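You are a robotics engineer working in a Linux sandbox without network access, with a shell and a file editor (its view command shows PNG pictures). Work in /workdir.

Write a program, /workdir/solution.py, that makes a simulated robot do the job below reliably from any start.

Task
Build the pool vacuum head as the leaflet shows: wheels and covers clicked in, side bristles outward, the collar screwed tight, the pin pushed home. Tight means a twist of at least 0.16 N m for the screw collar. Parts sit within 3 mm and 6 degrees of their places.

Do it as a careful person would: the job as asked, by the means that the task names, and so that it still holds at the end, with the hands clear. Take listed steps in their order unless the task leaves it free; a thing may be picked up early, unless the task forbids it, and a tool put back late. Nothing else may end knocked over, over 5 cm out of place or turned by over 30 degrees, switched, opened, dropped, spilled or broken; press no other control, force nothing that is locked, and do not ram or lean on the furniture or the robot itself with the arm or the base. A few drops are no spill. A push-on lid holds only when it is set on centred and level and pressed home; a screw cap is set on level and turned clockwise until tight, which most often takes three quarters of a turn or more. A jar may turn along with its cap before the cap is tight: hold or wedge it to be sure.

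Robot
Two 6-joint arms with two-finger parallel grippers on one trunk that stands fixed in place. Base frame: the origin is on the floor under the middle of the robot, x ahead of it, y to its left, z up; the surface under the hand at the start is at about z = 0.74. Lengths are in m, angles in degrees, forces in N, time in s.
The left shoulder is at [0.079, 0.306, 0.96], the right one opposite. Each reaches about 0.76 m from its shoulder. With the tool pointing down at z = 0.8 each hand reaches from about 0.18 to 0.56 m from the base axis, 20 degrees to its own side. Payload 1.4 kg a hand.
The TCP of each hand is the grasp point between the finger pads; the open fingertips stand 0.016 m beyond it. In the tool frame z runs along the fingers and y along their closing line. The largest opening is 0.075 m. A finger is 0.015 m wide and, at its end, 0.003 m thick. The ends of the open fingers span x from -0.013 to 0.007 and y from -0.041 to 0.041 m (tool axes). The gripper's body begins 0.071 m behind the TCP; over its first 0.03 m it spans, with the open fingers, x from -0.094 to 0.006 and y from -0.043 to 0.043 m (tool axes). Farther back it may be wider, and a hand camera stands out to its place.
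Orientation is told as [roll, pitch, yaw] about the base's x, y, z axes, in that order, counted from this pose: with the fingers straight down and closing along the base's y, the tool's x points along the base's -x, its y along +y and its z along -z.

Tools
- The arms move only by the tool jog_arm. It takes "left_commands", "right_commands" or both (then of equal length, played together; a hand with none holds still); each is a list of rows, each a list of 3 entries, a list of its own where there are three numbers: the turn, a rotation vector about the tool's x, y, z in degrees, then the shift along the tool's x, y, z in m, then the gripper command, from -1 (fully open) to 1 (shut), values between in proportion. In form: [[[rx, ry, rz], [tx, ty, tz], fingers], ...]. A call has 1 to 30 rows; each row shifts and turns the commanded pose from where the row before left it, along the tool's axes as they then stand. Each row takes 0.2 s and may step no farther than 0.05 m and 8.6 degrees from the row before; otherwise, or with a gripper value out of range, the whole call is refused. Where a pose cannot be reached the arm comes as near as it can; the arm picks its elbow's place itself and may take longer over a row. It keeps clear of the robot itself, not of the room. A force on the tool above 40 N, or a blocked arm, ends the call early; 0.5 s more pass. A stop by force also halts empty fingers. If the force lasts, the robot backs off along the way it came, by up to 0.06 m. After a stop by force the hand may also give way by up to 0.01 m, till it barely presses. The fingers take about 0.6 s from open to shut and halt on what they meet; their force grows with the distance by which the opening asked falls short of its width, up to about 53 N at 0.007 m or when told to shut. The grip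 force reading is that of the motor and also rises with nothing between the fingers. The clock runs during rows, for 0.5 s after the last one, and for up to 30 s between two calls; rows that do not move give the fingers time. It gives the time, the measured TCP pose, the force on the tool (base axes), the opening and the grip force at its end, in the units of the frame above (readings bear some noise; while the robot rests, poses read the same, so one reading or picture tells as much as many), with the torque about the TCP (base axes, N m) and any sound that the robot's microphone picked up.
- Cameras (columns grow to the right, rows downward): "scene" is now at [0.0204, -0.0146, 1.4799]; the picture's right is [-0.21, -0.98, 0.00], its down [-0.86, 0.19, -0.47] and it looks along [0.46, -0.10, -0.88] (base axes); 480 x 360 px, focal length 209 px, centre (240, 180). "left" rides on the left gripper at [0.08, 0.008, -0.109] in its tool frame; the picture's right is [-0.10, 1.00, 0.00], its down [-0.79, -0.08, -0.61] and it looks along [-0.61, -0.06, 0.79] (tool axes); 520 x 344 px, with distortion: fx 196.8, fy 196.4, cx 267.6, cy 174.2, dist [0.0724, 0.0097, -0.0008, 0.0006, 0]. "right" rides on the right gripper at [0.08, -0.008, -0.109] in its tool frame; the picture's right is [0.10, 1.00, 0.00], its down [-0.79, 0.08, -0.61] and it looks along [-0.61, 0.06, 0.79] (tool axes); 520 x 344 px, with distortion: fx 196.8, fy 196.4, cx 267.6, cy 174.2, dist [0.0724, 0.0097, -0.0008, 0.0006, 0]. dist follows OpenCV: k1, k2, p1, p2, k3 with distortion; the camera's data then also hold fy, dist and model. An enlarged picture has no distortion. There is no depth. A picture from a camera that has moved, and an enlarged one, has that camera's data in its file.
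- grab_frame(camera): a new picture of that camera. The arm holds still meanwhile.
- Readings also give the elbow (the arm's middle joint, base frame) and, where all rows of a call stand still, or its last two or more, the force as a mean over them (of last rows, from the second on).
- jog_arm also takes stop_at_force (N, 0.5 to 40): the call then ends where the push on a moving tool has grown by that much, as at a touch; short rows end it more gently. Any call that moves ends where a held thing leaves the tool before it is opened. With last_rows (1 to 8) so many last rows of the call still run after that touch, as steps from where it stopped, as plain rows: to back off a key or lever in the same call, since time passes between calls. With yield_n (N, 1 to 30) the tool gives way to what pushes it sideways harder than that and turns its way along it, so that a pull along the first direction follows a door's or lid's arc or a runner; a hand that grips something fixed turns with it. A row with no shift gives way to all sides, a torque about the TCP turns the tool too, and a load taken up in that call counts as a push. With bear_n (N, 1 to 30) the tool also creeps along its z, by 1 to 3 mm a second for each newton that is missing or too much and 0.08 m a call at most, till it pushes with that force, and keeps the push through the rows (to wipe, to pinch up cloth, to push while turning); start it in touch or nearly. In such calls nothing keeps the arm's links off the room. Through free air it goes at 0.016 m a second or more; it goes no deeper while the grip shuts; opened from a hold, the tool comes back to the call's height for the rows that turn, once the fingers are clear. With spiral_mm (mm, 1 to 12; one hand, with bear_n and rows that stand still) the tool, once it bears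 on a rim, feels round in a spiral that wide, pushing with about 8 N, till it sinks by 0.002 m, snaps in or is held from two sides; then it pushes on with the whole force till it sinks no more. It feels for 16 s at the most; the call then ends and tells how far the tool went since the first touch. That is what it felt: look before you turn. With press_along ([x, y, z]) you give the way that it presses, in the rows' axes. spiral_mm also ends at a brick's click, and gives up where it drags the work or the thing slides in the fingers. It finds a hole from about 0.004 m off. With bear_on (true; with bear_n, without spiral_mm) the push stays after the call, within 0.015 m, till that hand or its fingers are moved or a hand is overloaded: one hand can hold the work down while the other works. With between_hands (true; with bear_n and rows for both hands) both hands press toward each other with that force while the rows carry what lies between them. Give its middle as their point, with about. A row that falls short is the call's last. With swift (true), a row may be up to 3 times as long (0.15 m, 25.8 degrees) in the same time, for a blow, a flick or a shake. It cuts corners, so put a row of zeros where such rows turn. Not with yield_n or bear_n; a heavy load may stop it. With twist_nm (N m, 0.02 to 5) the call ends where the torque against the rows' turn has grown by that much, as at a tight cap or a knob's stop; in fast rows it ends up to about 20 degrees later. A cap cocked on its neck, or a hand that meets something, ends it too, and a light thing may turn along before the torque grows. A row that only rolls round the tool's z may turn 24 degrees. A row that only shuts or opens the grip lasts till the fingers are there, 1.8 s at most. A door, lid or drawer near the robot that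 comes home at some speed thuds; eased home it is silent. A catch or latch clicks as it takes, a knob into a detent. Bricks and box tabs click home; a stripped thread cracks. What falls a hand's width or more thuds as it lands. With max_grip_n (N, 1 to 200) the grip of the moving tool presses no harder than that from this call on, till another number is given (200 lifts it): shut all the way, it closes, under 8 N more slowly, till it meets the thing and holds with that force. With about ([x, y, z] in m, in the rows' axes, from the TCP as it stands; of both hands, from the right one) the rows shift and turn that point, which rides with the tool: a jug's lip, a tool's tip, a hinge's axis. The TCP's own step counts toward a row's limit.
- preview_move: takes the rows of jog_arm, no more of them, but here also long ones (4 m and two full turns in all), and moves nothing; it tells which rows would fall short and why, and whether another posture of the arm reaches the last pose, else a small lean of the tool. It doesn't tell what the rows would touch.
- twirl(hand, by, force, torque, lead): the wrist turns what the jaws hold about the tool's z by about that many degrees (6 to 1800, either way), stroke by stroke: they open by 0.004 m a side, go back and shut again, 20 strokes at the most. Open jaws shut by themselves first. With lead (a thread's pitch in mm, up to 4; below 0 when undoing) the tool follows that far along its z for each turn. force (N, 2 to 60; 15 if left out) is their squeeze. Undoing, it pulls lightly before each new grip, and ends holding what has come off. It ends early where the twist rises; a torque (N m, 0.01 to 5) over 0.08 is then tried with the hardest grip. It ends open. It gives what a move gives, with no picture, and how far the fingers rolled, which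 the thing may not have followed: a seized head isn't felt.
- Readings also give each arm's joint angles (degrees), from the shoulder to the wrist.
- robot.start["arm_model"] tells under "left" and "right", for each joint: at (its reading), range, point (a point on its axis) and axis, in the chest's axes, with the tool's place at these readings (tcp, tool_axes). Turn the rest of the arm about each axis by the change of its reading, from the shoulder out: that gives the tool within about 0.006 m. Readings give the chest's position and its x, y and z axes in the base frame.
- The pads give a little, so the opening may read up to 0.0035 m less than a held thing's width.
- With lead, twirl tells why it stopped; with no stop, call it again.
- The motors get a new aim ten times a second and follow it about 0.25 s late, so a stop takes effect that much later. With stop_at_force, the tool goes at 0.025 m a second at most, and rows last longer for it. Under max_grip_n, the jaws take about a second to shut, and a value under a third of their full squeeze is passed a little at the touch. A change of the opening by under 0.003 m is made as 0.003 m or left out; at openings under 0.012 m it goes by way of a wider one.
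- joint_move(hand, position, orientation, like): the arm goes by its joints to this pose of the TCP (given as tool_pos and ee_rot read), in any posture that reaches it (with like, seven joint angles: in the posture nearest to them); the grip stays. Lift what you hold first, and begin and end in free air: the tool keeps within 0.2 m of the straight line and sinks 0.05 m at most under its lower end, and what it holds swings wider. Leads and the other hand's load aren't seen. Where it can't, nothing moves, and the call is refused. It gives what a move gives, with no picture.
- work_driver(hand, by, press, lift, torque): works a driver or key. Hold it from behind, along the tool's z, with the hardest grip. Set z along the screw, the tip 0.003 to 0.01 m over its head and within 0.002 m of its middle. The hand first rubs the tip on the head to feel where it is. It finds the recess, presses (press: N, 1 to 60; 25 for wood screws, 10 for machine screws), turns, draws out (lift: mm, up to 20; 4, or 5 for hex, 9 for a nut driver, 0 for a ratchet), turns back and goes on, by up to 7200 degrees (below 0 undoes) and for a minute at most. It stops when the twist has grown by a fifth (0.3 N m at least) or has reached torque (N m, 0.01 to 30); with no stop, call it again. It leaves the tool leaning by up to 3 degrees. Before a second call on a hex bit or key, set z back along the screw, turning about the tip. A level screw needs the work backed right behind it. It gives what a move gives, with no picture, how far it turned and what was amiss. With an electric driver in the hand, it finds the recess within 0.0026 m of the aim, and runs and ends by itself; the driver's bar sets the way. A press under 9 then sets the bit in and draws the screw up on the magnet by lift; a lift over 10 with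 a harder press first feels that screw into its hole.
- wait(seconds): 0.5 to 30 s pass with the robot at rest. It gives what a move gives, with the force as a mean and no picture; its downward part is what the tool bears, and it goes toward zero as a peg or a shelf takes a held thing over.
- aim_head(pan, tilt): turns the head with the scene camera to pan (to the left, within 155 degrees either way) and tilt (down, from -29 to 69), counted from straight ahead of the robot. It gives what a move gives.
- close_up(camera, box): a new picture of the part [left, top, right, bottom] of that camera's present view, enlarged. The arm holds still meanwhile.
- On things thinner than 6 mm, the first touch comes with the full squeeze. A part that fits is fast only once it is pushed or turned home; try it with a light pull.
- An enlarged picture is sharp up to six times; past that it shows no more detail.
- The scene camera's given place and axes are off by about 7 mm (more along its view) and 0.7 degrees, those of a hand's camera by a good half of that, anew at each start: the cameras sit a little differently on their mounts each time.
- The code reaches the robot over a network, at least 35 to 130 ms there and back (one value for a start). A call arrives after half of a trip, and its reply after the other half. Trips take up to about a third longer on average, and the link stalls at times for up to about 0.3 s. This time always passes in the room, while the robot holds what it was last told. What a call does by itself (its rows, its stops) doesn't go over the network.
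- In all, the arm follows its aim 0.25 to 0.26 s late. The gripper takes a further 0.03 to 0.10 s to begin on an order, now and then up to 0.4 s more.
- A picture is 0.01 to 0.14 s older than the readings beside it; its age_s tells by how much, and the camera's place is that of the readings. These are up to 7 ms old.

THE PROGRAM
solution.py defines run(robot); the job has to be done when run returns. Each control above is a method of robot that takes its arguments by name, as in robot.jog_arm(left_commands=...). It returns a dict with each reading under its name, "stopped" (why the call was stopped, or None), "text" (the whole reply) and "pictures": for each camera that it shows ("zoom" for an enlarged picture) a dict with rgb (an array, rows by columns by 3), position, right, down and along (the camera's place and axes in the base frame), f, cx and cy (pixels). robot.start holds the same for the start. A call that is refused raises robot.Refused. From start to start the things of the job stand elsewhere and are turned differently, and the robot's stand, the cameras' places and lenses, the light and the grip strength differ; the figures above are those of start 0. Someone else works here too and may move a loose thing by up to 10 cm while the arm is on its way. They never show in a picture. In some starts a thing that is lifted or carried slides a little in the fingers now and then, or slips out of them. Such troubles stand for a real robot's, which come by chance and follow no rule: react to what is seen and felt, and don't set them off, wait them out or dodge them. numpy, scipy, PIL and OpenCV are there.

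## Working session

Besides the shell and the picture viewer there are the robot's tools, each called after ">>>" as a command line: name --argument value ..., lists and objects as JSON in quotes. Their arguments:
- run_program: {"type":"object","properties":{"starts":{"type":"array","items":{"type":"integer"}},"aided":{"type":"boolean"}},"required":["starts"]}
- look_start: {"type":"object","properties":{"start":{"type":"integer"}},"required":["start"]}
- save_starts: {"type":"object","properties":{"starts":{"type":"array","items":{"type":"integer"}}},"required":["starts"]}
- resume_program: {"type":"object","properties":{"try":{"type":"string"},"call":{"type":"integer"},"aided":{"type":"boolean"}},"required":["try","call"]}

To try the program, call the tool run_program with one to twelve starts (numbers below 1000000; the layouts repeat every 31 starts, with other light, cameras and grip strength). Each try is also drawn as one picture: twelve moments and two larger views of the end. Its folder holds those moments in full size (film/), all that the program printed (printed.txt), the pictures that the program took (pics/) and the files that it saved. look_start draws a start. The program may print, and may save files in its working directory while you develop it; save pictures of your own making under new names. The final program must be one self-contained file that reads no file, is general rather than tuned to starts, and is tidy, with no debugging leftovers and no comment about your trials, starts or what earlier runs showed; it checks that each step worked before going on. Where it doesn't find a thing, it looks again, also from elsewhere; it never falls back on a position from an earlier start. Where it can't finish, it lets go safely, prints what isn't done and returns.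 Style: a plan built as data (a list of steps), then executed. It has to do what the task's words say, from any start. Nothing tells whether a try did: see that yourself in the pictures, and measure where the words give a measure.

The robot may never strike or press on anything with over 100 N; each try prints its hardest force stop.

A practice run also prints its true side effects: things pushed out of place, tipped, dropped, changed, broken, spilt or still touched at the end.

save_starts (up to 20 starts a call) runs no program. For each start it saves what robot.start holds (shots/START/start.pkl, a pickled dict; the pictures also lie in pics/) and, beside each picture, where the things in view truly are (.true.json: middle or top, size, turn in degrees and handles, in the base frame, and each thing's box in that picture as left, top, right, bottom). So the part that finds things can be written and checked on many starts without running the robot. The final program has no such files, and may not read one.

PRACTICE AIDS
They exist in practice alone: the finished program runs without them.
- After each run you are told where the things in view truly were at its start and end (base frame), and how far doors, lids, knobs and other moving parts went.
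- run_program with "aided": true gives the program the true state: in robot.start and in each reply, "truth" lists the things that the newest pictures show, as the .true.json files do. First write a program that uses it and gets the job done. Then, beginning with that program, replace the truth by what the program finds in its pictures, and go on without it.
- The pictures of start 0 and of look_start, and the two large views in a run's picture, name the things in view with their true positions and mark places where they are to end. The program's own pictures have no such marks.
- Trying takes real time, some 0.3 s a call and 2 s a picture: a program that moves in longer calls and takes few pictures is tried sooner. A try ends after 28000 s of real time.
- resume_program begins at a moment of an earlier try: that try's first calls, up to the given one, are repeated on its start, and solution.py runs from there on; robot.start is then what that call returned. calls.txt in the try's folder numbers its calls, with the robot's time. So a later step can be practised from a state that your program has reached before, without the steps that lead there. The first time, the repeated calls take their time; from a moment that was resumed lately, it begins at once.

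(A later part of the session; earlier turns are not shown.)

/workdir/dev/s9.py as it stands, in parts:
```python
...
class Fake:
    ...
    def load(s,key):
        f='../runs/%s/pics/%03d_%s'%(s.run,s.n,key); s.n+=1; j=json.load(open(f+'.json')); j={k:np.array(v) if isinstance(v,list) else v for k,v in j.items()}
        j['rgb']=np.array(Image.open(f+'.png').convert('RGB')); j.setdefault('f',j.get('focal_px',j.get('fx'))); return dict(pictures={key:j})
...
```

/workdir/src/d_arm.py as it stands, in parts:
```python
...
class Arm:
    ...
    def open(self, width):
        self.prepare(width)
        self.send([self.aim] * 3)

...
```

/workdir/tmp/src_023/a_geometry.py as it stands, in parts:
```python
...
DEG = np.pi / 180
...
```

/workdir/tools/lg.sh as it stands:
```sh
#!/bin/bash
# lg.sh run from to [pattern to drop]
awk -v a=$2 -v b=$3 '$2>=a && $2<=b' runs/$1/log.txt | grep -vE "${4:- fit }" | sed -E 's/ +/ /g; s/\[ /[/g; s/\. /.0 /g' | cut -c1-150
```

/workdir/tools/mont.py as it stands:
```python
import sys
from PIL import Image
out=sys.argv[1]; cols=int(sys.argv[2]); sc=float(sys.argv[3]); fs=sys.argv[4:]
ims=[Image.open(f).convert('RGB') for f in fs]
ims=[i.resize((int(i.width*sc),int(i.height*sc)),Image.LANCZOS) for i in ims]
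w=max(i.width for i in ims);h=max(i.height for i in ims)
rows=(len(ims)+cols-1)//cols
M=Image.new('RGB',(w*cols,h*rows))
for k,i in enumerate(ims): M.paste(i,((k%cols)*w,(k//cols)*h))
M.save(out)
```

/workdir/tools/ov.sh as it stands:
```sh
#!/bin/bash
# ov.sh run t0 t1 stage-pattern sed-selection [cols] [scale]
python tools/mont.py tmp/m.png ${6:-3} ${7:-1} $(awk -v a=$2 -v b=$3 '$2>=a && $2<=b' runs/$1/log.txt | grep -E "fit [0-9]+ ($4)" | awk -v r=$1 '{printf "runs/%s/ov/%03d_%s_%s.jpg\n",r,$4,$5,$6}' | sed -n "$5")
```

>>> run_program --starts '[124,127,128,129,131,134,136,141]'

```text
start 124: the program ran to its end; ended at 1199 s after 747 calls; force stops 0; side effects: none; picture: runs/024_start124/film.png
truly, at the start (base frame, m): vacuum head deck middle [0.346, -0.141, 0.771], turned -90.0 degrees; ballast weight middle [0.545, 0.374, 0.748], turned 38.0 degrees; ballast weight middle [0.346, 0.299, 0.748], turned -3.0 degrees; ballast weight middle [0.477, 0.248, 0.748], turned -17.0 degrees; ballast weight middle [0.377, 0.389, 0.748], turned -115.0 degrees; side brush middle [0.387, -0.488, 0.752], turned -52.0 degrees; side brush middle [0.546, -0.484, 0.752], turned -46.0 degrees; slip ring middle [0.488, 0.009, 0.756], turned -107.0 degrees; hose swivel middle [0.563, 0.091, 0.769], turned 89.0 degrees; pole fork middle [0.5, -0.336, 0.802], turned -109.0 degrees; fork pin middle [0.572, -0.408, 0.748], turned 64.0 degrees; vacuum wheel middle [0.205, 0.05, 0.76], turned 114.0 degrees; weight cover middle [0.432, -0.62, 0.748], turned 76.0 degrees; vacuum wheel middle [0.465, 0.351, 0.76], turned -73.0 degrees; weight cover middle [0.231, -0.479, 0.748], turned 1.0 degrees; vacuum wheel middle [0.632, 0.242, 0.76], turned -27.0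 degrees
truly, at the end (base frame, m): vacuum head deck middle [0.347, -0.135, 0.771], turned -90.0 degrees; ballast weight middle [0.382, -0.212, 0.764], turned -90.0 degrees; ballast weight middle [0.31, -0.058, 0.764], turned -89.0 degrees; ballast weight middle [0.382, -0.057, 0.764], turned -90.0 degrees; ballast weight middle [0.311, -0.212, 0.764], turned 91.0 degrees; side brush middle [0.387, -0.488, 0.752], turned -52.0 degrees; side brush middle [0.546, -0.484, 0.752], turned -46.0 degrees; slip ring middle [0.488, 0.009, 0.756], turned -107.0 degrees; hose swivel middle [0.346, -0.135, 0.819], turned 59.0 degrees; pole fork middle [0.401, -0.134, 0.818], turned -90.0 degrees; fork pin middle [0.401, -0.143, 0.79], turned -90.0 degrees; vacuum wheel middle [0.205, 0.05, 0.76], turned 114.0 degrees; weight cover middle [0.432, -0.62, 0.748], turned 76.0 degrees; vacuum wheel middle [0.465, 0.351, 0.76], turned -73.0 degrees; weight cover middle [0.231, -0.479, 0.748], turned 1.0 degrees; vacuum wheel middle [0.632, 0.242, 0.76], turned -27.0 degrees

start 127: the program ran to its end; ended at 1507 s after 900 calls; force stops 0; side effects: none; picture: runs/024_start127/film.png
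truly, at the start (base frame, m): vacuum head deck middle [0.381, 0.035, 0.771], turned -90.0 degrees; ballast weight middle [0.612, 0.455, 0.748], turned -56.0 degrees; ballast weight middle [0.283, 0.392, 0.748], turned 46.0 degrees; ballast weight middle [0.587, 0.577, 0.748], turned 31.0 degrees; ballast weight middle [0.52, 0.521, 0.748], turned -13.0 degrees; side brush middle [0.426, -0.47, 0.752], turned 44.0 degrees; side brush middle [0.608, -0.202, 0.752], turned -143.0 degrees; slip ring middle [0.536, 0.155, 0.756], turned -90.0 degrees; hose swivel middle [0.577, 0.245, 0.769], turned -162.0 degrees; pole fork middle [0.535, -0.174, 0.802], turned -91.0 degrees; fork pin middle [0.414, -0.314, 0.748], turned 102.0 degrees; vacuum wheel middle [0.479, 0.245, 0.76], turned 33.0 degrees; weight cover middle [0.35, -0.263, 0.748], turned -122.0 degrees; vacuum wheel middle [0.356, 0.48, 0.76], turned 118.0 degrees; weight cover middle [0.297, -0.408, 0.748], turned -85.0 degrees; weight cover middle [0.464, -0.238, 0.748], turned -71.0 degrees
truly, at the end (base frame, m): vacuum head deck middle [0.38, 0.04, 0.771], turned -89.0 degrees; ballast weight middle [0.343, 0.117, 0.764], turned 91.0 degrees; ballast weight middle [0.345, -0.037, 0.764], turned -89.0 degrees; ballast weight middle [0.415, 0.118, 0.764], turned -89.0 degrees; ballast weight middle [0.417, -0.036, 0.764], turned -89.0 degrees; side brush middle [0.426, -0.47, 0.752], turned 44.0 degrees; side brush middle [0.608, -0.202, 0.752], turned -143.0 degrees; slip ring middle [0.536, 0.155, 0.756], turned -90.0 degrees; hose swivel middle [0.379, 0.04, 0.819], turned 94.0 degrees; pole fork middle [0.434, 0.041, 0.818], turned -89.0 degrees; fork pin middle [0.434, 0.033, 0.79], turned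 -90.0 degrees; vacuum wheel middle [0.479, 0.245, 0.76], turned 33.0 degrees; weight cover middle [0.35, -0.263, 0.748], turned -122.0 degrees; vacuum wheel middle [0.356, 0.48, 0.76], turned 118.0 degrees; weight cover middle [0.297, -0.408, 0.748], turned -85.0 degrees; vacuum wheel middle [0.634, 0.344, 0.76], turned 45.0 degrees

start 128: the program ran to its end; ended at 1259 s after 817 calls; force stops 0; side effects: none; picture: runs/024_start128/film.png
truly, at the start (base frame, m): vacuum head deck middle [0.452, -0.035, 0.771], turned -90.0 degrees; ballast weight middle [0.399, 0.461, 0.748], turned -92.0 degrees; ballast weight middle [0.33, 0.289, 0.748], turned -152.0 degrees; ballast weight middle [0.324, 0.167, 0.748], turned -17.0 degrees; ballast weight middle [0.351, 0.38, 0.748], turned 21.0 degrees; side brush middle [0.68, -0.354, 0.752], turned -11.0 degrees; side brush middle [0.482, -0.381, 0.752], turned 147.0 degrees; slip ring middle [0.606, 0.099, 0.756], turned -108.0 degrees; hose swivel middle [0.628, 0.007, 0.769], turned -58.0 degrees; pole fork middle [0.585, -0.216, 0.802], turned -61.0 degrees; fork pin middle [0.549, -0.292, 0.748], turned 163.0 degrees; vacuum wheel middle [0.507, 0.339, 0.76], turned -141.0 degrees; weight cover middle [0.437, -0.462, 0.748], turned -88.0 degrees; vacuum wheel middle [0.581, 0.36, 0.76], turned 54.0 degrees; weight cover middle [0.545, -0.457, 0.748], turned 39.0 degrees; vacuum wheel middle [0.674, 0.283, 0.76], turned 51.0 degrees
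truly, at the end (base frame, m): vacuum head deck middle [0.451, -0.034, 0.771], turned -90.0 degrees; ballast weight middle [0.414, -0.11, 0.764], turned 90.0 degrees; ballast weight middle [0.486, 0.044, 0.764], turned 90.0 degrees; ballast weight middle [0.486, -0.111, 0.764], turned 90.0 degrees; ballast weight middle [0.414, 0.044, 0.764], turned -90.0 degrees; side brush middle [0.68, -0.354, 0.752], turned -11.0 degrees; side brush middle [0.482, -0.381, 0.752], turned 147.0 degrees; slip ring middle [0.606, 0.099, 0.756], turned -108.0 degrees; hose swivel middle [0.45, -0.033, 0.819], turned -118.0 degrees; pole fork middle [0.505, -0.033, 0.818], turned -90.0 degrees; fork pin middle [0.505, -0.042, 0.79], turned -90.0 degrees; vacuum wheel middle [0.507, 0.339, 0.76], turned -141.0 degrees; weight cover middle [0.437, -0.462, 0.748], turned -88.0 degrees; vacuum wheel middle [0.581, 0.36, 0.76], turned 54.0 degrees; weight cover middle [0.545, -0.457, 0.748], turned 39.0 degrees; vacuum wheel middle [0.674, 0.283, 0.76], turned 51.0 degrees

start 129: the program ran to its end; ended at 1199 s after 778 calls; force stops 0; side effects: none; picture: runs/024_start129/film.png
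truly, at the start (base frame, m): vacuum head deck middle [0.416, 0.071, 0.771], turned -90.0 degrees; ballast weight middle [0.299, 0.422, 0.748], turned 138.0 degrees; ballast weight middle [0.473, 0.628, 0.748], turned 95.0 degrees; ballast weight middle [0.488, 0.481, 0.748], turned 33.0 degrees; ballast weight middle [0.715, 0.474, 0.748], turned -168.0 degrees; side brush middle [0.624, -0.153, 0.752], turned 94.0 degrees; side brush middle [0.585, -0.379, 0.752], turned -2.0 degrees; slip ring middle [0.591, 0.232, 0.756], turned -97.0 degrees; hose swivel middle [0.536, 0.13, 0.769], turned -115.0 degrees; pole fork middle [0.56, -0.114, 0.802], turned -94.0 degrees; fork pin middle [0.378, -0.409, 0.748], turned 118.0 degrees; vacuum wheel middle [0.278, 0.516, 0.76], turned -53.0 degrees; weight cover middle [0.415, -0.349, 0.748], turned 15.0 degrees; vacuum wheel middle [0.584, 0.468, 0.76], turned 143.0 degrees; weight cover middle [0.493, -0.203, 0.748], turned -38.0 degrees; vacuum wheel middle [0.515, 0.557, 0.76], turned 119.0 degrees
truly, at the end (base frame, m): vacuum head deck middle [0.416, 0.071, 0.771], turned -90.0 degrees; ballast weight middle [0.379, -0.005, 0.764], turned 90.0 degrees; ballast weight middle [0.379, 0.149, 0.764], turned -90.0 degrees; ballast weight middle [0.451, -0.005, 0.764], turned -90.0 degrees; ballast weight middle [0.451, 0.149, 0.764], turned 90.0 degrees; side brush middle [0.624, -0.153, 0.752], turned 94.0 degrees; side brush middle [0.585, -0.379, 0.752], turned -2.0 degrees; slip ring middle [0.591, 0.232, 0.756], turned -97.0 degrees; hose swivel middle [0.415, 0.071, 0.819], turned 16.0 degrees; pole fork middle [0.47, 0.072, 0.818], turned -90.0 degrees; fork pin middle [0.47, 0.063, 0.79], turned -91.0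 degrees; vacuum wheel middle [0.278, 0.516, 0.76], turned -53.0 degrees; weight cover middle [0.415, -0.349, 0.748], turned 15.0 degrees; vacuum wheel middle [0.267, 0.165, 0.76], turned 30.0 degrees; weight cover middle [0.493, -0.203, 0.748], turned -38.0 degrees; vacuum wheel middle [0.515, 0.557, 0.76], turned 119.0 degrees

start 131: the program ran to its end; ended at 1131 s after 744 calls; force stops 0; side effects: none; picture: runs/024_start131/film.png
truly, at the start (base frame, m): vacuum head deck middle [0.416, 0.0, 0.771], turned -90.0 degrees; ballast weight middle [0.356, 0.492, 0.748], turned -22.0 degrees; ballast weight middle [0.332, 0.403, 0.748], turned 109.0 degrees; ballast weight middle [0.598, 0.339, 0.748], turned -48.0 degrees; ballast weight middle [0.653, 0.263, 0.748], turned -147.0 degrees; side brush middle [0.37, -0.452, 0.752], turned 48.0 degrees; side brush middle [0.347, -0.243, 0.752], turned -125.0 degrees; slip ring middle [0.566, 0.139, 0.756], turned -86.0 degrees; hose swivel middle [0.606, -0.254, 0.769], turned -130.0 degrees; pole fork middle [0.553, -0.184, 0.802], turned -96.0 degrees; vacuum wheel middle [0.425, 0.328, 0.757], turned -104.0 degrees; weight cover middle [0.394, -0.368, 0.748], turned -76.0 degrees; vacuum wheel middle [0.511, 0.194, 0.76], turned 154.0 degrees; weight cover middle [0.575, -0.336, 0.748], turned 56.0 degrees; vacuum wheel middle [0.474, 0.445, 0.76], turned 79.0 degrees; weight cover middle [0.5, -0.42, 0.748], turned 29.0 degrees
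truly, at the end (base frame, m): vacuum head deck middle [0.416, 0.005, 0.771], turned -90.0 degrees; ballast weight middle [0.38, -0.071, 0.764], turned -89.0 degrees; ballast weight middle [0.38, 0.082, 0.764], turned -89.0 degrees; ballast weight middle [0.452, -0.071, 0.764], turned -90.0 degrees; ballast weight middle [0.451, 0.083, 0.764], turned 91.0 degrees; side brush middle [0.37, -0.452, 0.752], turned 48.0 degrees; side brush middle [0.347, -0.243, 0.752], turned -125.0 degrees; slip ring middle [0.566, 0.139, 0.756], turned -86.0 degrees; hose swivel middle [0.416, 0.005, 0.819], turned -84.0 degrees; pole fork middle [0.47, 0.006, 0.818], turned -90.0 degrees; fork pin middle [0.47, -0.002, 0.79], turned -90.0 degrees; vacuum wheel middle [0.425, 0.328, 0.757], turned -104.0 degrees; weight cover middle [0.394, -0.368, 0.748], turned -76.0 degrees; vacuum wheel middle [0.511, 0.194, 0.76], turned 154.0 degrees; weight cover middle [0.575, -0.336, 0.748], turned 56.0 degrees; vacuum wheel middle [0.474, 0.445, 0.76], turned 79.0 degrees

start 134: the program ran to its end; ended at 1214 s after 758 calls; force stops 0; side effects: none; picture: runs/024_start134/film.png
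truly, at the start (base frame, m): vacuum head deck middle [0.416, -0.141, 0.771], turned -90.0 degrees; ballast weight middle [0.443, 0.351, 0.748], turned 84.0 degrees; ballast weight middle [0.281, 0.244, 0.748], turned 122.0 degrees; ballast weight middle [0.626, 0.325, 0.748], turned -78.0 degrees; ballast weight middle [0.376, 0.32, 0.748], turned -33.0 degrees; side brush middle [0.409, -0.471, 0.752], turned -131.0 degrees; side brush middle [0.556, -0.584, 0.752], turned 59.0 degrees; slip ring middle [0.571, -0.021, 0.756], turned -90.0 degrees; hose swivel middle [0.513, -0.068, 0.769], turned -96.0 degrees; pole fork middle [0.541, -0.323, 0.802], turned -81.0 degrees; fork pin middle [0.47, -0.527, 0.748], turned -9.0 degrees; vacuum wheel middle [0.328, 0.177, 0.76], turned -112.0 degrees; weight cover middle [0.486, -0.41, 0.748], turned -109.0 degrees; vacuum wheel middle [0.661, 0.194, 0.76], turned 112.0 degrees; weight cover middle [0.748, -0.511, 0.748], turned -43.0 degrees; vacuum wheel middle [0.636, 0.121, 0.76], turned -137.0 degrees
truly, at the end (base frame, m): vacuum head deck middle [0.411, -0.14, 0.771], turned -90.0 degrees; ballast weight middle [0.374, -0.064, 0.764], turned -89.0 degrees; ballast weight middle [0.448, -0.218, 0.764], turned 90.0 degrees; ballast weight middle [0.447, -0.064, 0.764], turned -90.0 degrees; ballast weight middle [0.375, -0.217, 0.764], turned -89.0 degrees; side brush middle [0.409, -0.471, 0.752], turned -131.0 degrees; side brush middle [0.556, -0.584, 0.752], turned 59.0 degrees; slip ring middle [0.571, -0.021, 0.756], turned -90.0 degrees; hose swivel middle [0.411, -0.141, 0.819], turned -95.0 degrees; pole fork middle [0.465, -0.139, 0.818], turned -90.0 degrees; fork pin middle [0.465, -0.148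, 0.79], turned -90.0 degrees; vacuum wheel middle [0.328, 0.177, 0.76], turned -112.0 degrees; weight cover middle [0.486, -0.41, 0.748], turned -109.0 degrees; weight cover middle [0.748, -0.511, 0.748], turned -43.0 degrees; vacuum wheel middle [0.636, 0.121, 0.76], turned -137.0 degrees; weight cover middle [0.314, -0.405, 0.748], turned 154.0 degrees

start 136: the program ran to its end; ended at 1461 s after 941 calls; force stops 0; side effects: none; picture: runs/024_start136/film.png
truly, at the start (base frame, m): vacuum head deck middle [0.381, -0.106, 0.771], turned -90.0 degrees; ballast weight middle [0.249, 0.294, 0.748], turned -131.0 degrees; ballast weight middle [0.453, 0.349, 0.748], turned -105.0 degrees; ballast weight middle [0.608, 0.13, 0.748], turned -118.0 degrees; ballast weight middle [0.493, 0.444, 0.748], turned 121.0 degrees; side brush middle [0.575, -0.491, 0.752], turned 176.0 degrees; side brush middle [0.455, -0.481, 0.752], turned -5.0 degrees; slip ring middle [0.556, 0.045, 0.756], turned -101.0 degrees; hose swivel middle [0.525, -0.07, 0.769], turned -95.0 degrees; pole fork middle [0.5, -0.294, 0.802], turned -105.0 degrees; fork pin middle [0.268, -0.376, 0.748], turned 165.0 degrees; vacuum wheel middle [0.262, 0.19, 0.76], turned 138.0 degrees; weight cover middle [0.43, -0.41, 0.748], turned 40.0 degrees; vacuum wheel middle [0.611, 0.246, 0.76], turned -143.0 degrees; weight cover middle [0.261, -0.502, 0.748], turned 105.0 degrees; vacuum wheel middle [0.412, 0.223, 0.757], turned -81.0 degrees
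truly, at the end (base frame, m): vacuum head deck middle [0.381, -0.099, 0.771], turned -89.0 degrees; ballast weight middle [0.344, -0.023, 0.764], turned 91.0 degrees; ballast weight middle [0.417, -0.176, 0.764], turned -89.0 degrees; ballast weight middle [0.416, -0.022, 0.764], turned -90.0 degrees; ballast weight middle [0.345, -0.177, 0.764], turned 90.0 degrees; side brush middle [0.575, -0.491, 0.752], turned 176.0 degrees; side brush middle [0.455, -0.481, 0.752], turned -5.0 degrees; slip ring middle [0.556, 0.045, 0.756], turned -101.0 degrees; hose swivel middle [0.381, -0.099, 0.819], turned -79.0 degrees; pole fork middle [0.435, -0.098, 0.818], turned -89.0 degrees; fork pin middle [0.435, -0.106, 0.79], turned -90.0 degrees; vacuum wheel middle [0.262, 0.19, 0.76], turned 138.0 degrees; weight cover middle [0.43, -0.41, 0.748], turned 40.0 degrees; vacuum wheel middle [0.611, 0.246, 0.76], turned -143.0 degrees; weight cover middle [0.261, -0.502, 0.748], turned 105.0 degrees; vacuum wheel middle [0.412, 0.223, 0.757], turned -81.0 degrees

start 141: the program ran to its end; ended at 1365 s after 888 calls; force stops 0; side effects: none; picture: runs/024_start141/film.png
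truly, at the start (base frame, m): vacuum head deck middle [0.381, -0.035, 0.771], turned -90.0 degrees; ballast weight middle [0.324, 0.374, 0.748], turned -61.0 degrees; ballast weight middle [0.32, 0.492, 0.748], turned -15.0 degrees; ballast weight middle [0.595, 0.284, 0.748], turned -56.0 degrees; ballast weight middle [0.506, 0.391, 0.748], turned -173.0 degrees; side brush middle [0.546, -0.474, 0.752], turned 57.0 degrees; side brush middle [0.326, -0.565, 0.752], turned 168.0 degrees; slip ring middle [0.543, 0.093, 0.756], turned -83.0 degrees; hose swivel middle [0.58, -0.042, 0.769], turned -69.0 degrees; pole fork middle [0.548, -0.234, 0.802], turned -69.0 degrees; fork pin middle [0.496, -0.418, 0.748], turned 151.0 degrees; vacuum wheel middle [0.503, 0.278, 0.76], turned -96.0 degrees; weight cover middle [0.647, -0.326, 0.748], turned -1.0 degrees; vacuum wheel middle [0.276, 0.128, 0.757], turned 158.0 degrees; weight cover middle [0.276, -0.331, 0.748], turned -154.0 degrees; vacuum wheel middle [0.384, 0.291, 0.76], turned -13.0 degrees
truly, at the end (base frame, m): vacuum head deck middle [0.385, -0.016, 0.771], turned -88.0 degrees; ballast weight middle [0.347, 0.06, 0.764], turned -88.0 degrees; ballast weight middle [0.418, 0.062, 0.764], turned -88.0 degrees; ballast weight middle [0.423, -0.092, 0.764], turned -88.0 degrees; ballast weight middle [0.352, -0.094, 0.764], turned 92.0 degrees; side brush middle [0.546, -0.474, 0.752], turned 57.0 degrees; side brush middle [0.326, -0.565, 0.752], turned 168.0 degrees; slip ring middle [0.543, 0.093, 0.756], turned -83.0 degrees; hose swivel middle [0.385, -0.016, 0.819], turned -144.0 degrees; pole fork middle [0.439, -0.014, 0.818], turned -88.0 degrees; fork pin middle [0.44, -0.023, 0.79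], turned -89.0 degrees; vacuum wheel middle [0.503, 0.278, 0.76], turned -96.0 degrees; weight cover middle [0.647, -0.326, 0.748], turned -1.0 degrees; vacuum wheel middle [0.276, 0.128, 0.757], turned 158.0 degrees; weight cover middle [0.276, -0.331, 0.748], turned -154.0 degrees; vacuum wheel middle [0.384, 0.291, 0.76], turned -13.0 degrees
```

```bash
cd /workdir; for s in 124 127 128 129 131 134 136 141; do echo == $s; grep -E "RESULT|TROUBLE|SEATED (pin|fork)|poke|squeeze|SQUEEZE" runs/024_start$s/log.txt | sed -E 's/ +/ /g; s/\[ /[/g' | cut -c1-110; done
```

```text
== 124
 122 269 TROUBLE Halted('stopped in row 7 (left hand): the held thing left the tool; the commanded pose is now
 392 686 RESULT fork [45, 14] -0.2 [0.3 0.2] deck [1.2 -0.5 -0.2] 47
 429 733 RESULT fork [45, 14] -0.5 [-0.3 -0.3] deck [-0.5 0.6 0. ] 42
 491 810 RESULT fork [45, 45, 14] 0.0 [0.2 0.2] deck [0.9 -0.4 -0.1] 72
 547 883 SEATED fork 0.57 0.57 [0.2 -0.1 -1.1 -0.3 0.3 0.2] [0.3 0.1 -1.3] 
 553 896 TROUBLE Trouble('the pin is out of reach') 
 672 1079 RESULT pin [29, 29] 6.6 [-0.4 -0.7] deck [1.7 3.5 0.4] 43
 694 1105 RESULT pin [29] 6.8 [-0.4 -0.1] deck [0.5 1.5 0. ] 19
 722 1139 SEATED pin 0.50 0.53 [0.3 -2.7 -0.1 1.6 1.6 0.5] [0.3 -2. -1. ] 
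 727 1147 SEATED pin 0.54 0.59 [0.3 -2.1 0. 0.9 0.3 -0.1] [0.6 -2.8 1.3] 
 727 1147 SQUEEZE FIRST
 735 1167 squeeze at [-0.3 -0.2 -0.1 0. 0. -0. ] [1.1 0.7 -2.1]
 736 1174 squeeze 10 w 54.1 6.1
 737 1175 squeeze 25 w 53.8 25.8
 745 1191 SEATED pin 0.57 0.64 [0.2 -1.1 0. 1.1 -0.2 0.8] [0.4 -1.1 -0.1] 
== 127
 159 328 TROUBLE Halted('stopped in row 6 (left hand): the held thing left the tool; the commanded pose is now
 242 486 TROUBLE Lost('the weight is not where it was') 
 297 584 TROUBLE Halted('stopped in row 7 (left hand): the held thing left the tool; the commanded pose is now
 561 1058 RESULT fork [45, 14] -0.2 [-0.4 -0.6] deck [-0.9 -0.1 0. ] 61
 612 1125 RESULT fork [45, 14] -0.3 [-0.3 -0.4] deck [-0.3 0.7 0. ] 62
 662 1192 RESULT fork [45, 14] -0.3 [-0.3 -0.5] deck [0.3 -0. 0.1] 61
 705 1248 SEATED fork 0.51 0.51 [-0.1 -0.1 -0.7 -0.8 0.7 -0.2] [-0.3 -0.3 -0.5] 
 780 1348 RESULT pin [29, 29, 29] 7.1 [0. -1.2] deck [0.1 1.1 0. ] 75
 824 1401 RESULT pin [29, 29] 7.4 [1.3 -0.5] deck [-0. 1.6 0.2] 47
 874 1463 SEATED pin 0.52 0.54 [-0. -5.6 -0.1 -2.8 1.4 -0.1] [-0.1 -6.5 0.5] 
 879 1471 SEATED pin 0.52 0.58 [0. -5.3 0. 0.1 0.1 0. ] [0.1 -3.6 -2. ] 
 890 1485 poke [0.4 -1.1 -2.4]
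 891 1487 poke press [0.4 -0.4 -1.8]
 898 1497 SEATED pin 0.57 0.56 [0.1 -0.6 -0. -0.3 1.3 0.8] [0.2 -0.8 -0.5] 
== 128
 103 226 TROUBLE Lost('the weight is not where it was') 
 173 346 TROUBLE Halted('stopped in row 6 (left hand): the held thing left the tool; the commanded pose is now
 440 754 RESULT fork [45, 14] -0.1 [-0.5 -0.5] deck [-2.5 0. 0. ] 56
 488 819 RESULT fork [45, 14] 0.1 [-0.8 -0.8] deck [1.3 -1.2 -0.2] 60
 567 921 RESULT fork [45, 45, 45, 14] 0.1 [-0.8 -0.8] deck [-0.8 0.9 0.1] 98
 611 980 SEATED fork 0.45 0.46 [-0. -0.2 -0.7 -0.8 0.7 -0.4] [-0.3 -0.6 -0.4] 
 633 1014 TROUBLE Trouble('something holds the hand back') 
 698 1097 RESULT pin [29, 29] 8.3 [0.6 -0.5] deck [-0.5 1.8 0.1] 64
 732 1136 RESULT pin [29, 29] 10.2 [0.2 -0.2] deck [-0.2 0.9 0.2] 32
 791 1211 SEATED pin 0.47 0.53 [0.1 -6.7 -0. 0.8 1.4 0.4] [-0. -7. -0.3] 
 796 1218 SEATED pin 0.57 0.60 [0.3 -7.3 -0. 0.5 0.1 0.5] [0.3 -5.6 -1.4] 
 807 1234 poke [-2.9 -1. -1.9]
 808 1235 poke press [-3. 0.2 -1.4]
 815 1245 SEATED pin 0.56 0.61 [0.3 -1.2 0. 1.2 0.5 -0.3] [0.4 -0.4 -1. ] 
== 129
 388 677 RESULT fork [45, 14] 0.5 [-0.7 -0.9] deck [-1.8 -1.5 -0.1] 71
 460 771 RESULT fork [45, 45, 14] 0.3 [-1.1 -1.3] deck [-0.7 0.2 0.1] 89
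 527 859 RESULT fork [45, 45, 14] 0.2 [-0.1 -0.4] deck [1.1 -0.8 -0.2] 83
 643 1008 SEATED fork 0.46 0.47 [0. -0.1 0.2 -0.5 0.1 -0.2] [-0.8 -1. 0.6] 
 689 1076 RESULT pin [29] 8.2 [0.7 0.1] deck [0.1 0.3 -0.2] 41
 718 1112 RESULT pin [29] 8.1 [-0.1 0.3] deck [1.2 -0.5 -0.1] 30
 753 1157 SEATED pin 0.54 0.60 [0.3 -8.4 -0.1 1.8 0.2 0.7] [0.3 -8.6 -1.6] 
 758 1164 SEATED pin 0.57 0.64 [0.2 -8.7 -0. 1.7 0.1 0.8] [0.3 -7.3 -1.5] 
 768 1178 poke [1.3 -1.9 -2.1]
 769 1180 poke press [1. -1.1 -1.3]
 776 1190 SEATED pin 0.30 0.45 [0.6 -1. -1.3 3.7 -0.4 -8.1] [0.6 -1. -1.3] 
== 131
 346 580 RESULT fork [45, 14] -0.0 [-0.8 -0.8] deck [0.6 -1.1 -0.3] 42
 412 664 RESULT fork [45, 45, 14] -0.0 [-0.8 -0.8] deck [-0.8 0.9 0.1] 79
 443 702 RESULT fork [45, 14] -0.1 [-0.8 -0.9] deck [-0.1 0.2 0.1] 33
 482 751 SEATED fork 0.44 0.44 [0. -0. -0.6 -0.9 0.9 -0.4] [0.1 0.1 -0.7] 
 549 839 RESULT pin [29, 29] 7.9 [0. -0.3] deck [-0.2 2. 0.1] 66
 602 899 RESULT pin [29, 29, 29] 5.8 [0.2 -0.9] deck [0.5 0.5 -0.1] 54
 660 970 SEATED pin 0.51 0.49 [0.5 -10.1 0. -1.1 3. 0. ] [0.5 -9.3 0.5] 
 665 978 SEATED pin 0.53 0.62 [0.5 -5.8 0. 0.4 -0.2 0.3] [0.7 -3.7 -1.9] 
 665 978 SQUEEZE FIRST
 672 996 squeeze at [-0.4 -0.5 -0.9 -0.2 0. -0. ] [1.4 2. -1.1]
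 673 1002 squeeze 10 w 54.0 14.3
 674 1004 squeeze 25 w 53.8 21.5
 683 1021 SEATED pin 0.53 0.57 [0.2 -1.4 -0. 2.1 0.9 -0.9] [0.2 -0.4 -1.6] 
 694 1036 poke [0.3 -1.8 -2.5]
 695 1038 poke press [0. -0.9 -1.9]
 702 1048 SEATED pin 0.55 0.65 [0.1 -1.4 -0. 1.9 0.8 -0.2] [0.2 -0.4 -1.3] 
 714 1073 squeeze at [0.2 1. 0.5 -0.2 0. 0. ] [0.6 0.4 -0.2]
 715 1080 squeeze 10 w 54.0 12.2
 716 1081 squeeze 25 w 53.8 20.7
 725 1098 SEATED pin 0.58 0.64 [0.3 -1.4 -0. 1.6 0. -0.5] [0.4 -0.8 -0.9] 
 734 1110 poke [1.3 -1.6 -3.6]
 735 1112 poke press [1.3 -0.7 -3. ]
 742 1122 SEATED pin 0.51 0.62 [0.2 -0.8 -0. 0.2 0.7 0.6] [0.3 -0.5 -1. ] 
== 134
 379 670 TROUBLE Lost('the fork is not where it was') 
 454 780 RESULT fork [45, 14] -0.7 [-0.4 -0.2] deck [0.2 0.3 -0.1] 64
 500 842 RESULT fork [45, 14] -0.9 [0.1 0.3] deck [-0.2 -0.1 -0. ] 57
 538 892 RESULT fork [45, 14] -0.7 [-0.1 -0.1] deck [-0.4 0.7 0. ] 45
 582 951 SEATED fork 0.53 0.53 [-0.1 -0. -0.1 -0.4 0.3 -0.4] [-0.2 -0.2 0. ] 
 641 1055 RESULT pin [29] 6.6 [0.9 -0.1] deck [0.4 0.1 -0.1] 24
 680 1102 RESULT pin [29, 29] 7.1 [-0. -0.5] deck [-0.1 0.7 0. ] 41
 734 1172 SEATED pin 0.54 0.60 [0.7 -7.6 -0. 1.1 0.4 0.9] [0.7 -5.7 -1.9] 
 739 1180 SEATED pin 0.58 0.69 [0.5 -7.2 -0.1 2. 2. 1. ] [0.7 -5.9 -1.9] 
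 748 1193 poke [0.1 -1.8 -0.8]
 749 1195 poke press [0.4 -1.3 -0.5]
 756 1205 SEATED pin 0.60 0.70 [0.3 -0.3 -0. -0.9 2.4 1. ] [0.5 -0.7 0.6] 
== 136
 440 746 RESULT fork [45, 14] -1.2 [-0.3 -0.4] deck [0.2 -0.1 -0.2] 49
 484 802 RESULT fork [45, 14] -0.8 [-0.3 -0.5] deck [0.3 -0.1 0.1] 50
 523 851 RESULT fork [45, 14] -0.9 [-0. -0.1] deck [-0.4 0.9 0.1] 44
 572 914 SEATED fork 0.52 0.50 [0.1 0. -0.6 -0.5 0.4 -0.6] [0.2 0.2 -0.9] 
 614 977 TROUBLE Trouble('something holds the hand back') 
 650 1022 RESULT pin [29] 7.7 [0.8 0.6] deck [-0.5 -0.2 0.1] 26
 689 1067 RESULT pin [29, 29] 8.4 [0.1 -0.4] deck [-0. 0.5 0. ] 38
 754 1144 SEATED pin 0.58 0.60 [0.1 -5.6 -0.1 1.7 1.3 -1.1] [0.1 -5.2 -0.9] 
 759 1152 SEATED pin 0.63 0.68 [-0. -5.4 -0. 2.3 -0.6 0.8] [-0. -4.9 -0.5] 
 768 1164 poke [-0.7 -1.2 -0.1]
 769 1166 poke press [-1.2 1.2 0.9]
 776 1175 SEATED pin 0.31 0.49 [1.3 -1.4 -0. 4.3 4.2 -3.9] [1.3 -1.4 -0. ] 
 785 1188 poke [0.2 -1.1 -0. ]
 786 1189 poke press [0.2 -0.5 0.4]
 793 1199 SEATED pin 0.27 0.46 [2.6 -1.7 0.7 3.3 1.2 -4.5] [2.6 -1.7 0.7] 
 804 1222 squeeze at [-0.3 -0.7 -0.4 0. 0.2 0. ] [-1.2 -0.4 -0.2]
 805 1228 squeeze 10 w 54.2 8.7
 806 1230 squeeze 25 w 54.0 21.3
 814 1245 SEATED pin 0.32 0.48 [2.3 -1.9 0.5 3.7 1.6 -6.9] [2.3 -1.9 0.5] 
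 823 1257 poke [-0.3 -1.6 -2.5]
 824 1259 poke press [-0.4 -0.7 -2.1]
 831 1268 SEATED pin 0.27 0.43 [2.2 -1.5 -0.1 4.2 1.7 -6.8] [2.2 -1.5 -0.1] 
 840 1281 poke [-3. -1.5 -2. ]
 841 1282 poke press [-3.1 -0.9 -1.7]
 848 1292 SEATED pin 0.26 0.43 [2.3 -1.4 -0.2 4.1 0.6 -6.2] [2.3 -1.4 -0.2] 
 856 1312 squeeze at [0.2 -0.7 -0.4 0.2 0.1 0.2] [0.1 -0.1 0.4]
 857 1318 squeeze 10 w 54.0 12.3
 858 1320 squeeze 25 w 53.8 22.0
 866 1335 SEATED pin 0.30 0.48 [1.5 -2. 0.9 4.2 5.9 -6.5] [1.5 -2. 0.9] 
 876 1348 poke [0.2 -0.8 -1.7]
 877 1349 poke press [0.3 0.1 -1.3]
 880 1355 TROUBLE Trouble('the pin does not go home') 
 886 1363 SEATED pin 0.30 0.49 [1.6 -1.8 0.7 4.2 2.3 -4.4] [1.6 -1.8 0.7] 
 895 1374 poke [1.3 -1.5 0.3]
 896 1376 poke press [1.3 -0.4 0.7]
 903 1386 SEATED pin 0.26 0.42 [2.5 -1.6 0.1 4.4 2.2 -6.1] [2.5 -1.6 0.1] 
 912 1398 poke [-0.3 -1.7 -1.1]
 913 1399 poke press [-0.4 -1.1 -0.9]
 920 1409 SEATED pin 0.33 0.50 [2.3 -2.2 1.3 4. 2.1 -7.1] [2.3 -2.2 1.3] 
 929 1430 squeeze at [0.1 0. -0.5 0.1 0.1 0.1] [0.8 1. -1. ]
 930 1436 squeeze 10 w 54.0 13.0
 931 1437 squeeze 25 w 53.8 21.5
 939 1453 SEATED pin 0.27 0.46 [1.7 -1. -1.1 4. 1.9 -2.8] [1.7 -1. -1.1] 
== 141
 372 627 RESULT fork [45, 45, 14] -0.3 [-0.4 -0.4] deck [-0.3 -1.5 -0.1] 75
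 445 723 RESULT fork [45, 45, 14] -0.2 [-0.1 -0.2] deck [0. -0.5 -0.2] 91
 497 792 RESULT fork [45, 14] 1.1 [-0.5 -0.6] deck [-0.2 1.2 0.2] 64
 562 878 SEATED fork 0.49 0.48 [-0. 0. -1.5 -0.9 0.7 0.2] [0.3 0.4 -1.8] 
 585 914 TROUBLE Trouble('something holds the hand back') 
 657 1006 RESULT pin [29, 29] 15.4 [0.6 1.1] deck [4.2 17.6 1.6] 73
 692 1048 RESULT pin [29, 29] 10.0 [-0. -0.3] deck [0.5 0.2 0. ] 35
 730 1096 SEATED pin 0.53 0.55 [-0.2 -13.1 0. 3.2 0.3 -0.4] [-0.2 -14.8 1.1] 
 735 1105 SEATED pin 0.49 0.63 [-0.9 -9.1 -0.3 5.3 0.6 -1.2] [-0.9 -9.1 -0.3] 
 746 1120 poke [0.9 -2.4 -2.1]
 747 1121 poke press [0.8 -1.5 -1.7]
 754 1131 SEATED pin 0.27 0.44 [2.3 -2.3 1.7 -0.6 1.7 -2.1] [2.3 -2.3 1.7] 
 763 1144 poke [-1.3 -1.8 -3.9]
 764 1145 poke press [-1.5 -1.1 -3.4]
 771 1155 SEATED pin 0.19 0.49 [2.1 -2.6 1.1 4.1 2.3 -4.1] [2.1 -2.6 1.1] 
 781 1178 squeeze at [-0.1 -0.6 -0.5 0. 0.2 0.2] [0.9 1.2 -0.7]
 782 1184 squeeze 10 w 54.1 12.1
 783 1186 squeeze 25 w 53.8 27.1
 792 1203 SEATED pin 0.23 0.39 [2.2 -2.4 1. 4. 0.7 -4.9] [2.2 -2.4 1. ] 
 801 1215 poke [-1.9 -1.9 -4.5]
 802 1217 poke press [-1.8 -1.1 -4.1]
 809 1227 SEATED pin 0.19 0.46 [1.7 -2.6 1.4 3.6 2.8 -6.3] [1.7 -2.6 1.4] 
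 820 1242 poke [-2.8 -2.2 -4. ]
 821 1244 poke press [-2.9 -0.9 -3.4]
 828 1254 SEATED pin 0.17 0.43 [1.9 -2.4 0.4 4.3 1.8 -4. ] [1.9 -2.4 0.4] 
 839 1278 squeeze at [-0.5 -0.2 -1. 0.4 0.3 0.2] [1.6 0.8 -0.9]
 840 1285 squeeze 10 w 54.1 12.4
 841 1286 squeeze 25 w 53.8 26.2
 850 1304 SEATED pin 0.23 0.39 [1.4 -1.5 -1.1 3.3 2. -3.5] [1.4 -1.5 -1.1] 
 859 1316 poke [-1. -1.9 -3.4]
 860 1318 poke press [-1.2 -1.4 -3.2]
 863 1324 TROUBLE Trouble('the pin does not go home') 
 869 1332 SEATED pin 0.21 0.41 [2.1 -2.4 1.2 3.9 0.2 -6.3] [2.1 -2.4 1.2] 
 878 1344 poke [-0.7 -2.9 -3.2]
 879 1346 poke press [-1. -2.2 -2.6]
 886 1356 SEATED pin 0.24 0.34 [-0. -0.9 0. -0. -1.3 -1.4] [-0.1 -2. 0.8] 
```

```bash
cd /workdir; python tools/mont.py tmp/m.png 3 1 $(ls runs/024_start136/ov/*seated_pin* | sed -n '2p;3p;5p') $(ls runs/024_start141/ov/*seated_pin* | sed -n '2p;3p') $(ls runs/024_start131/ov/*seated_pin* | sed -n '3p'); tools/lg.sh 024_start128 980 1040; tools/lg.sh 024_start136 940 990;  tools/lg.sh 024_start141 878 925; tools/lg.sh 024_start124 883 960 "xxx"
```

```text
 611 980 SEATED fork 0.45 0.46 [-0.0 -0.2 -0.7 -0.8 0.7 -0.4] [-0.3 -0.6 -0.4] 
 611 980 STATE 19
 617 992 take pin right 3.9 at [522.5 -278.6 746.6] w 0.0156 q [4.0 37.5 113.8 -9.4 100.1 17.0 ]
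 633 1014 trim 12 [0.0 2.3 0.0 -5.9 2.2 -0.1]
 633 1014 TROUBLE Trouble('something holds the hand back') 
 639 1021 take pin right 3.9 at [522.3 -278.5 747.1] w 0.0156 q [4.0 37.4 113.8 -9.2 100.2 17.1]
 644 1028 trim 1 [0.0 0.8 0.0 0.5 1.0 0.1]
 645 1030 grip 15.2 15.6 50.4
 647 1032 held 0.58 [0.8 -0.1 -2.1 -0.3 0.3 0.1] w 15.2
 647 1032 place True [494.8 -66.4 801.3] q [20.1 46.3 82.3 32.9 54.5 -65.8]
 647 1032 TRIAL pin 0
 651 1039 standing 43.0 [1.7 111.5] [-0.2 0.4 -0.4]
 597 954 take pin right 3.9 at [372.1 -335.5 746.7] w 0.0156 q [-18.2 20.9 144.4 -12.0 64.2 -47.2]
 614 977 trim 12 [0.0 3.2 0.0 -6.4 -2.9 -0.9]
 614 977 TROUBLE Trouble('something holds the hand back') 
 620 985 take pin right 3.9 at [372.5 -334.8 746.8] w 0.0156 q [-18.1 21.0 144.3 -11.9 64.2 -47.0 ]
 562 878 SEATED fork 0.49 0.48 [-0.0 0.0 -1.5 -0.9 0.7 0.2] [0.3 0.4 -1.8] 
 562 878 STATE 19
 568 890 take pin right 3.9 at [480.5 -416.3 745.4] w 0.0156 q [-13.2 34.7 121.4 -12.6 96.8 11.2]
 585 914 trim 12 [0.0 4.7 0.0 -7.4 -0.9 -0.1]
 585 914 TROUBLE Trouble('something holds the hand back') 
 591 921 take pin right 3.9 at [480.2 -418.7 745.1] w 0.0156 q [-13.4 34.8 121.3 -12.6 97.1 11.2]
 547 883 fit 196 seated fork 0.57 [385.6 -152.1 816.9]
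 547 883 SEATED fork 0.57 0.57 [0.2 -0.1 -1.1 -0.3 0.3 0.2] [0.3 0.1 -1.3] 
 547 883 STATE 19
 547 883 STEP 20 fit the pin real 1735 cpu 105
 553 896 fit 197 inspect pin [2.16, 0.55] [569.2 -406.0 747.1]
 553 896 TROUBLE Trouble('the pin is out of reach') 
 560 912 fit 198 inspect pin [2.3, 0.67] [565.2 -406.6 750.7]
 564 916 fit 199 inspect pin [2.21, 0.59] [566.7 -408.6 750.0 ]
 571 932 fit 200 inspect pin [2.09, 0.51] [570.2 -407.7 747.1]
 571 932 take pin right 14.0 at [570.2 -407.7 747.1] w 0.0156 q [-17.8 74.8 38.8 63.6 51.8 -80.8]
 573 934 fit 201 inspect pin [2.12, 0.51] [568.4 -406.4 746.1]
 575 936 fit 202 inspect pin [1.48, 0.45] [567.6 -407.0 747.2]
 588 955 trim 12 [0.0 -1.8 0.0 3.0 2.1 0.1]
 589 957 grip 15.4 15.6 52.9
 591 959 fit 203 held pin 0.52 [564.7 -408.4 766.9]
 591 959 held 0.52 [0.5 0.1 -1.8 0.8 -0.1 0.1] w 15.4
 591 959 place False [395.9 -397.5 760.4] q [-10.4 36.8 109.0 33.8 110.8 77.2]
```

View /workdir/tmp/m.png

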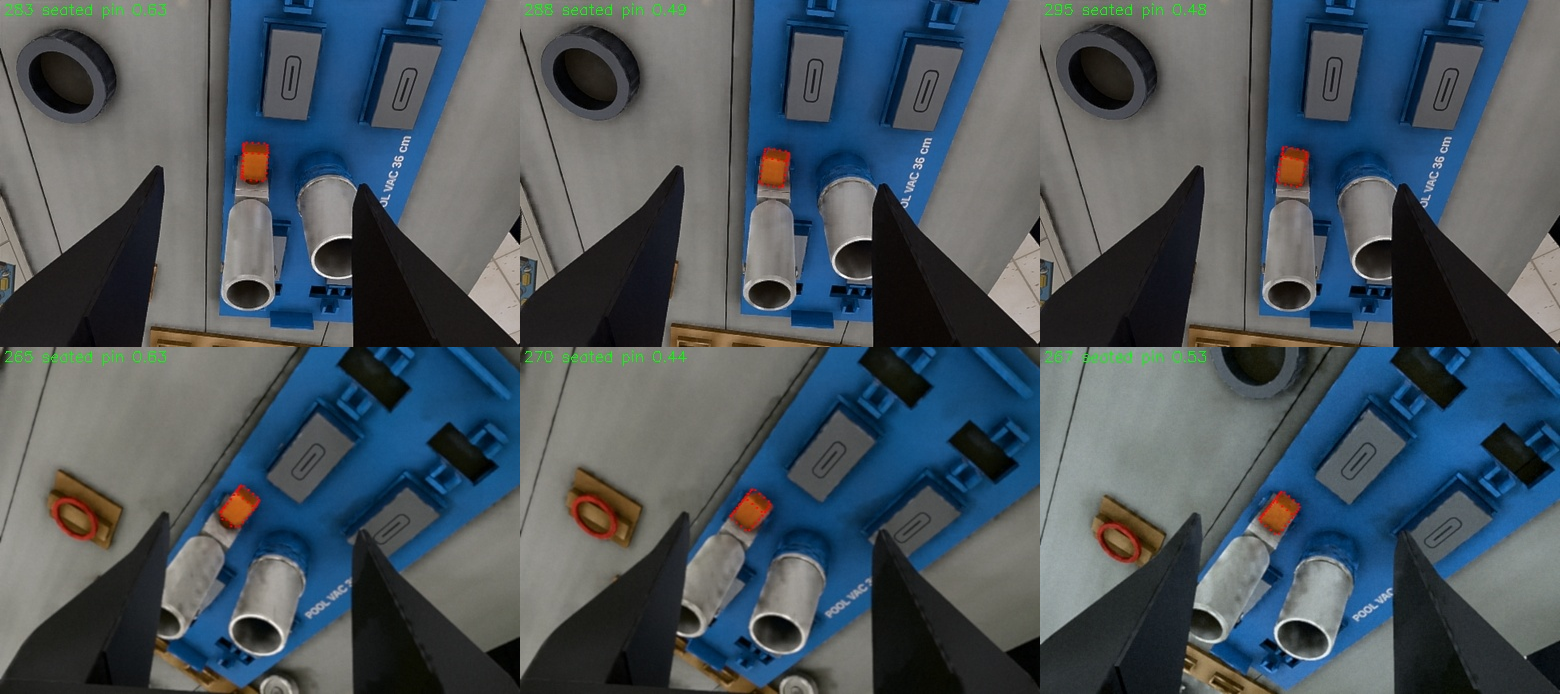

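```bash
cd /workdir/dev; cat > t1.py <<'EOF'
from lib2 import *
for run,t0,t1 in (('024_start128',990,1030),('024_start141',888,915)):
    D=pickle.load(open(f'../runs/{run}/data.pkl','rb'))
    ev=[(m['t'],'move',(m['goal']-m['q0'])/DEG,(m['q']-m['q0'])/DEG) for m in D['moves'] if t0<=m['t']<=t1]+[(k['t'],'kick',k['turns']/DEG,k['got']/DEG) for k in D['kicks'] if t0<=k['t']<=t1]
    for e in sorted(ev,key=lambda e:e[0]): print('%.0f'%e[0],*e[1:])
    print()
EOF
python t1.py; cd ..; tools/lg.sh 024_start128 985 1030 xxx; tools/ov.sh 024_start128 985 1030 inspect '1,6p'
```

```text
992 move [  0.    10.76  11.54 -21.9    0.     0.  ] [ -0.09  10.47  11.33 -21.28  -0.07  -0.03]
995 move [ 0.    2.83  2.09 -5.18 -0.47  0.  ] [-0.08  2.77  2.09 -5.14 -0.53 -0.04]
997 move [ 0.    3.33  1.14 -4.86  0.38  0.  ] [ 0.03  3.22  1.07 -4.59  0.39  0.02]
999 kick [ 0.    0.51  0.   -0.    0.   -0.  ] [-0.03  0.26  0.07 -0.12 -0.04 -0.05]
1000 kick [ 0.    0.24  0.   -0.    0.    0.  ] [ 0.07  0.01  0.02 -0.01  0.05  0.06]
1002 kick [ 0.    0.24  0.   -0.    0.   -0.  ] [ 0.13 -0.01 -0.08  0.09  0.02  0.02]
1003 kick [ 0.    0.28  0.   -0.    0.   -0.  ] [-0.09  0.03  0.05 -0.09 -0.05 -0.07]
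1004 kick [ 0.    0.24  0.   -0.    0.   -0.  ] [-0.16  0.02 -0.07  0.04 -0.04 -0.05]
1006 kick [ 0.    0.21  0.   -0.    0.    0.  ] [-0.05 -0.03 -0.    0.04  0.03  0.04]
1007 kick [ 0.    0.24  0.   -0.    0.    0.  ] [ 0.03  0.   -0.01  0.01  0.02  0.02]
1008 kick [ 0.    0.24  0.   -0.    0.    0.  ] [ 0.03  0.03 -0.   -0.03  0.02  0.02]
1010 kick [ 0.    0.21  0.   -0.    0.    0.  ] [ 0.17 -0.07  0.04  0.03 -0.02 -0.02]
1011 kick [ 0.    0.29  0.   -0.    0.   -0.  ] [ 0.05  0.02  0.   -0.03 -0.03 -0.04]
1013 kick [ 0.    0.28  0.   -0.    0.   -0.  ] [ 0.03  0.   -0.01  0.01  0.02  0.02]
1014 kick [ 0.    0.28  0.   -0.    0.   -0.  ] [-0.03  0.02 -0.   -0.    0.05  0.06]
1018 move [ 0.   -8.9  -2.61 11.57  0.    0.  ] [ 0.03 -8.77 -2.2  11.33  0.12  0.11]
1021 move [ 0.03  3.47 -1.71 -1.12  0.77 -0.03] [ 0.09  3.31 -1.55 -1.43  1.05  0.06]
1024 move [ 0.    1.94  2.62 -5.03 -1.37  0.  ] [-0.1   2.09  2.56 -4.86 -1.68 -0.1 ]
1026 move [-0.42  3.87 -0.93 -2.47  0.    0.  ] [-0.4   3.95 -1.28 -2.33  0.05  0.  ]
1028 kick [0.   0.   0.   0.43 0.   0.  ] [ 0.01  0.   -0.09  0.42  0.05  0.01]

890 move [ -0.32  13.02  13.34 -25.85   0.     0.  ] [ -0.36  12.77  13.23 -25.8   -0.04  -0.1 ]
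893 move [ 0.    3.86  1.39 -5.63 -1.72 -0.57] [ 0.05  3.56  1.65 -5.58 -1.37 -0.73]
895 move [ 0.    4.14  0.   -4.34  0.    0.  ] [-0.09  3.59  0.05 -2.63 -0.11 -0.01]
897 move [-0.73  0.79 -1.02 -0.34 -1.47 -0.5 ] [-0.63  0.1  -0.37  0.26 -1.13 -0.42]
899 kick [ 0.    0.58  0.   -0.   -0.   -0.  ] [ 0.07 -0.04 -0.    0.06  0.08 -0.02]
900 kick [ 0.    0.62  0.   -0.   -0.   -0.  ] [ 0.04  0.01 -0.06  0.04 -0.04 -0.05]
902 kick [ 0.    0.62  0.   -0.   -0.   -0.  ] [-0.02 -0.    0.01  0.    0.05  0.07]
903 kick [ 0.    0.62  0.   -0.   -0.   -0.  ] [ 0.   -0.01 -0.02  0.02 -0.06 -0.08]
904 kick [ 0.    0.63  0.   -0.   -0.   -0.  ] [ 0.1  -0.05  0.07 -0.    0.06  0.08]
906 kick [ 0.    0.68  0.   -0.   -0.   -0.  ] [-0.12  0.05 -0.09  0.04 -0.01 -0.01]
907 kick [ 0.    0.65  0.   -0.   -0.   -0.  ] [ 0.06  0.05  0.02 -0.07 -0.02 -0.03]
908 kick [ 0.   0.6  0.  -0.  -0.  -0. ] [ 0.09 -0.08  0.02  0.07 -0.   -0.01]
910 kick [ 0.    0.68  0.   -0.   -0.   -0.  ] [ 0.12  0.07 -0.03 -0.02  0.11  0.02]
911 kick [ 0.    0.62  0.   -0.   -0.   -0.  ] [-0.02  0.02 -0.02  0.01  0.09 -0.01]
913 kick [ 0.   0.6  0.  -0.  -0.  -0. ] [-0.19  0.05 -0.15  0.21 -0.02  0.02]
914 kick [ 0.    0.58  0.   -0.   -0.   -0.  ] [ 0.16  0.01  0.02 -0.02  0.03  0.05]

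 617 992 fit 203 inspect pin [1.84, 0.51] [522.5 -278.6 746.6]
 617 992 take pin right 3.9 at [522.5 -278.6 746.6] w 0.0156 q [4.0 37.5 113.8 -9.4 100.1 17.0 ]
 619 995 fit 204 inspect pin [1.76, 0.52] [522.2 -279.4 746.0 ]
 621 997 fit 205 inspect pin [1.68, 0.41] [525.5 -280.3 745.7]
 633 1014 trim 12 [0.0 2.3 0.0 -5.9 2.2 -0.1]
 633 1014 TROUBLE Trouble('something holds the hand back') 
 639 1021 fit 206 inspect pin [1.88, 0.53] [522.3 -278.5 747.1]
 639 1021 take pin right 3.9 at [522.3 -278.5 747.1] w 0.0156 q [4.0 37.4 113.8 -9.2 100.2 17.1]
 641 1024 fit 207 inspect pin [1.84, 0.51] [524.6 -279.3 746.2]
 643 1026 fit 208 inspect pin [1.67, 0.43] [524.4 -280.1 745.8]
 644 1028 trim 1 [0.0 0.8 0.0 0.5 1.0 0.1]
 645 1030 grip 15.2 15.6 50.4
```

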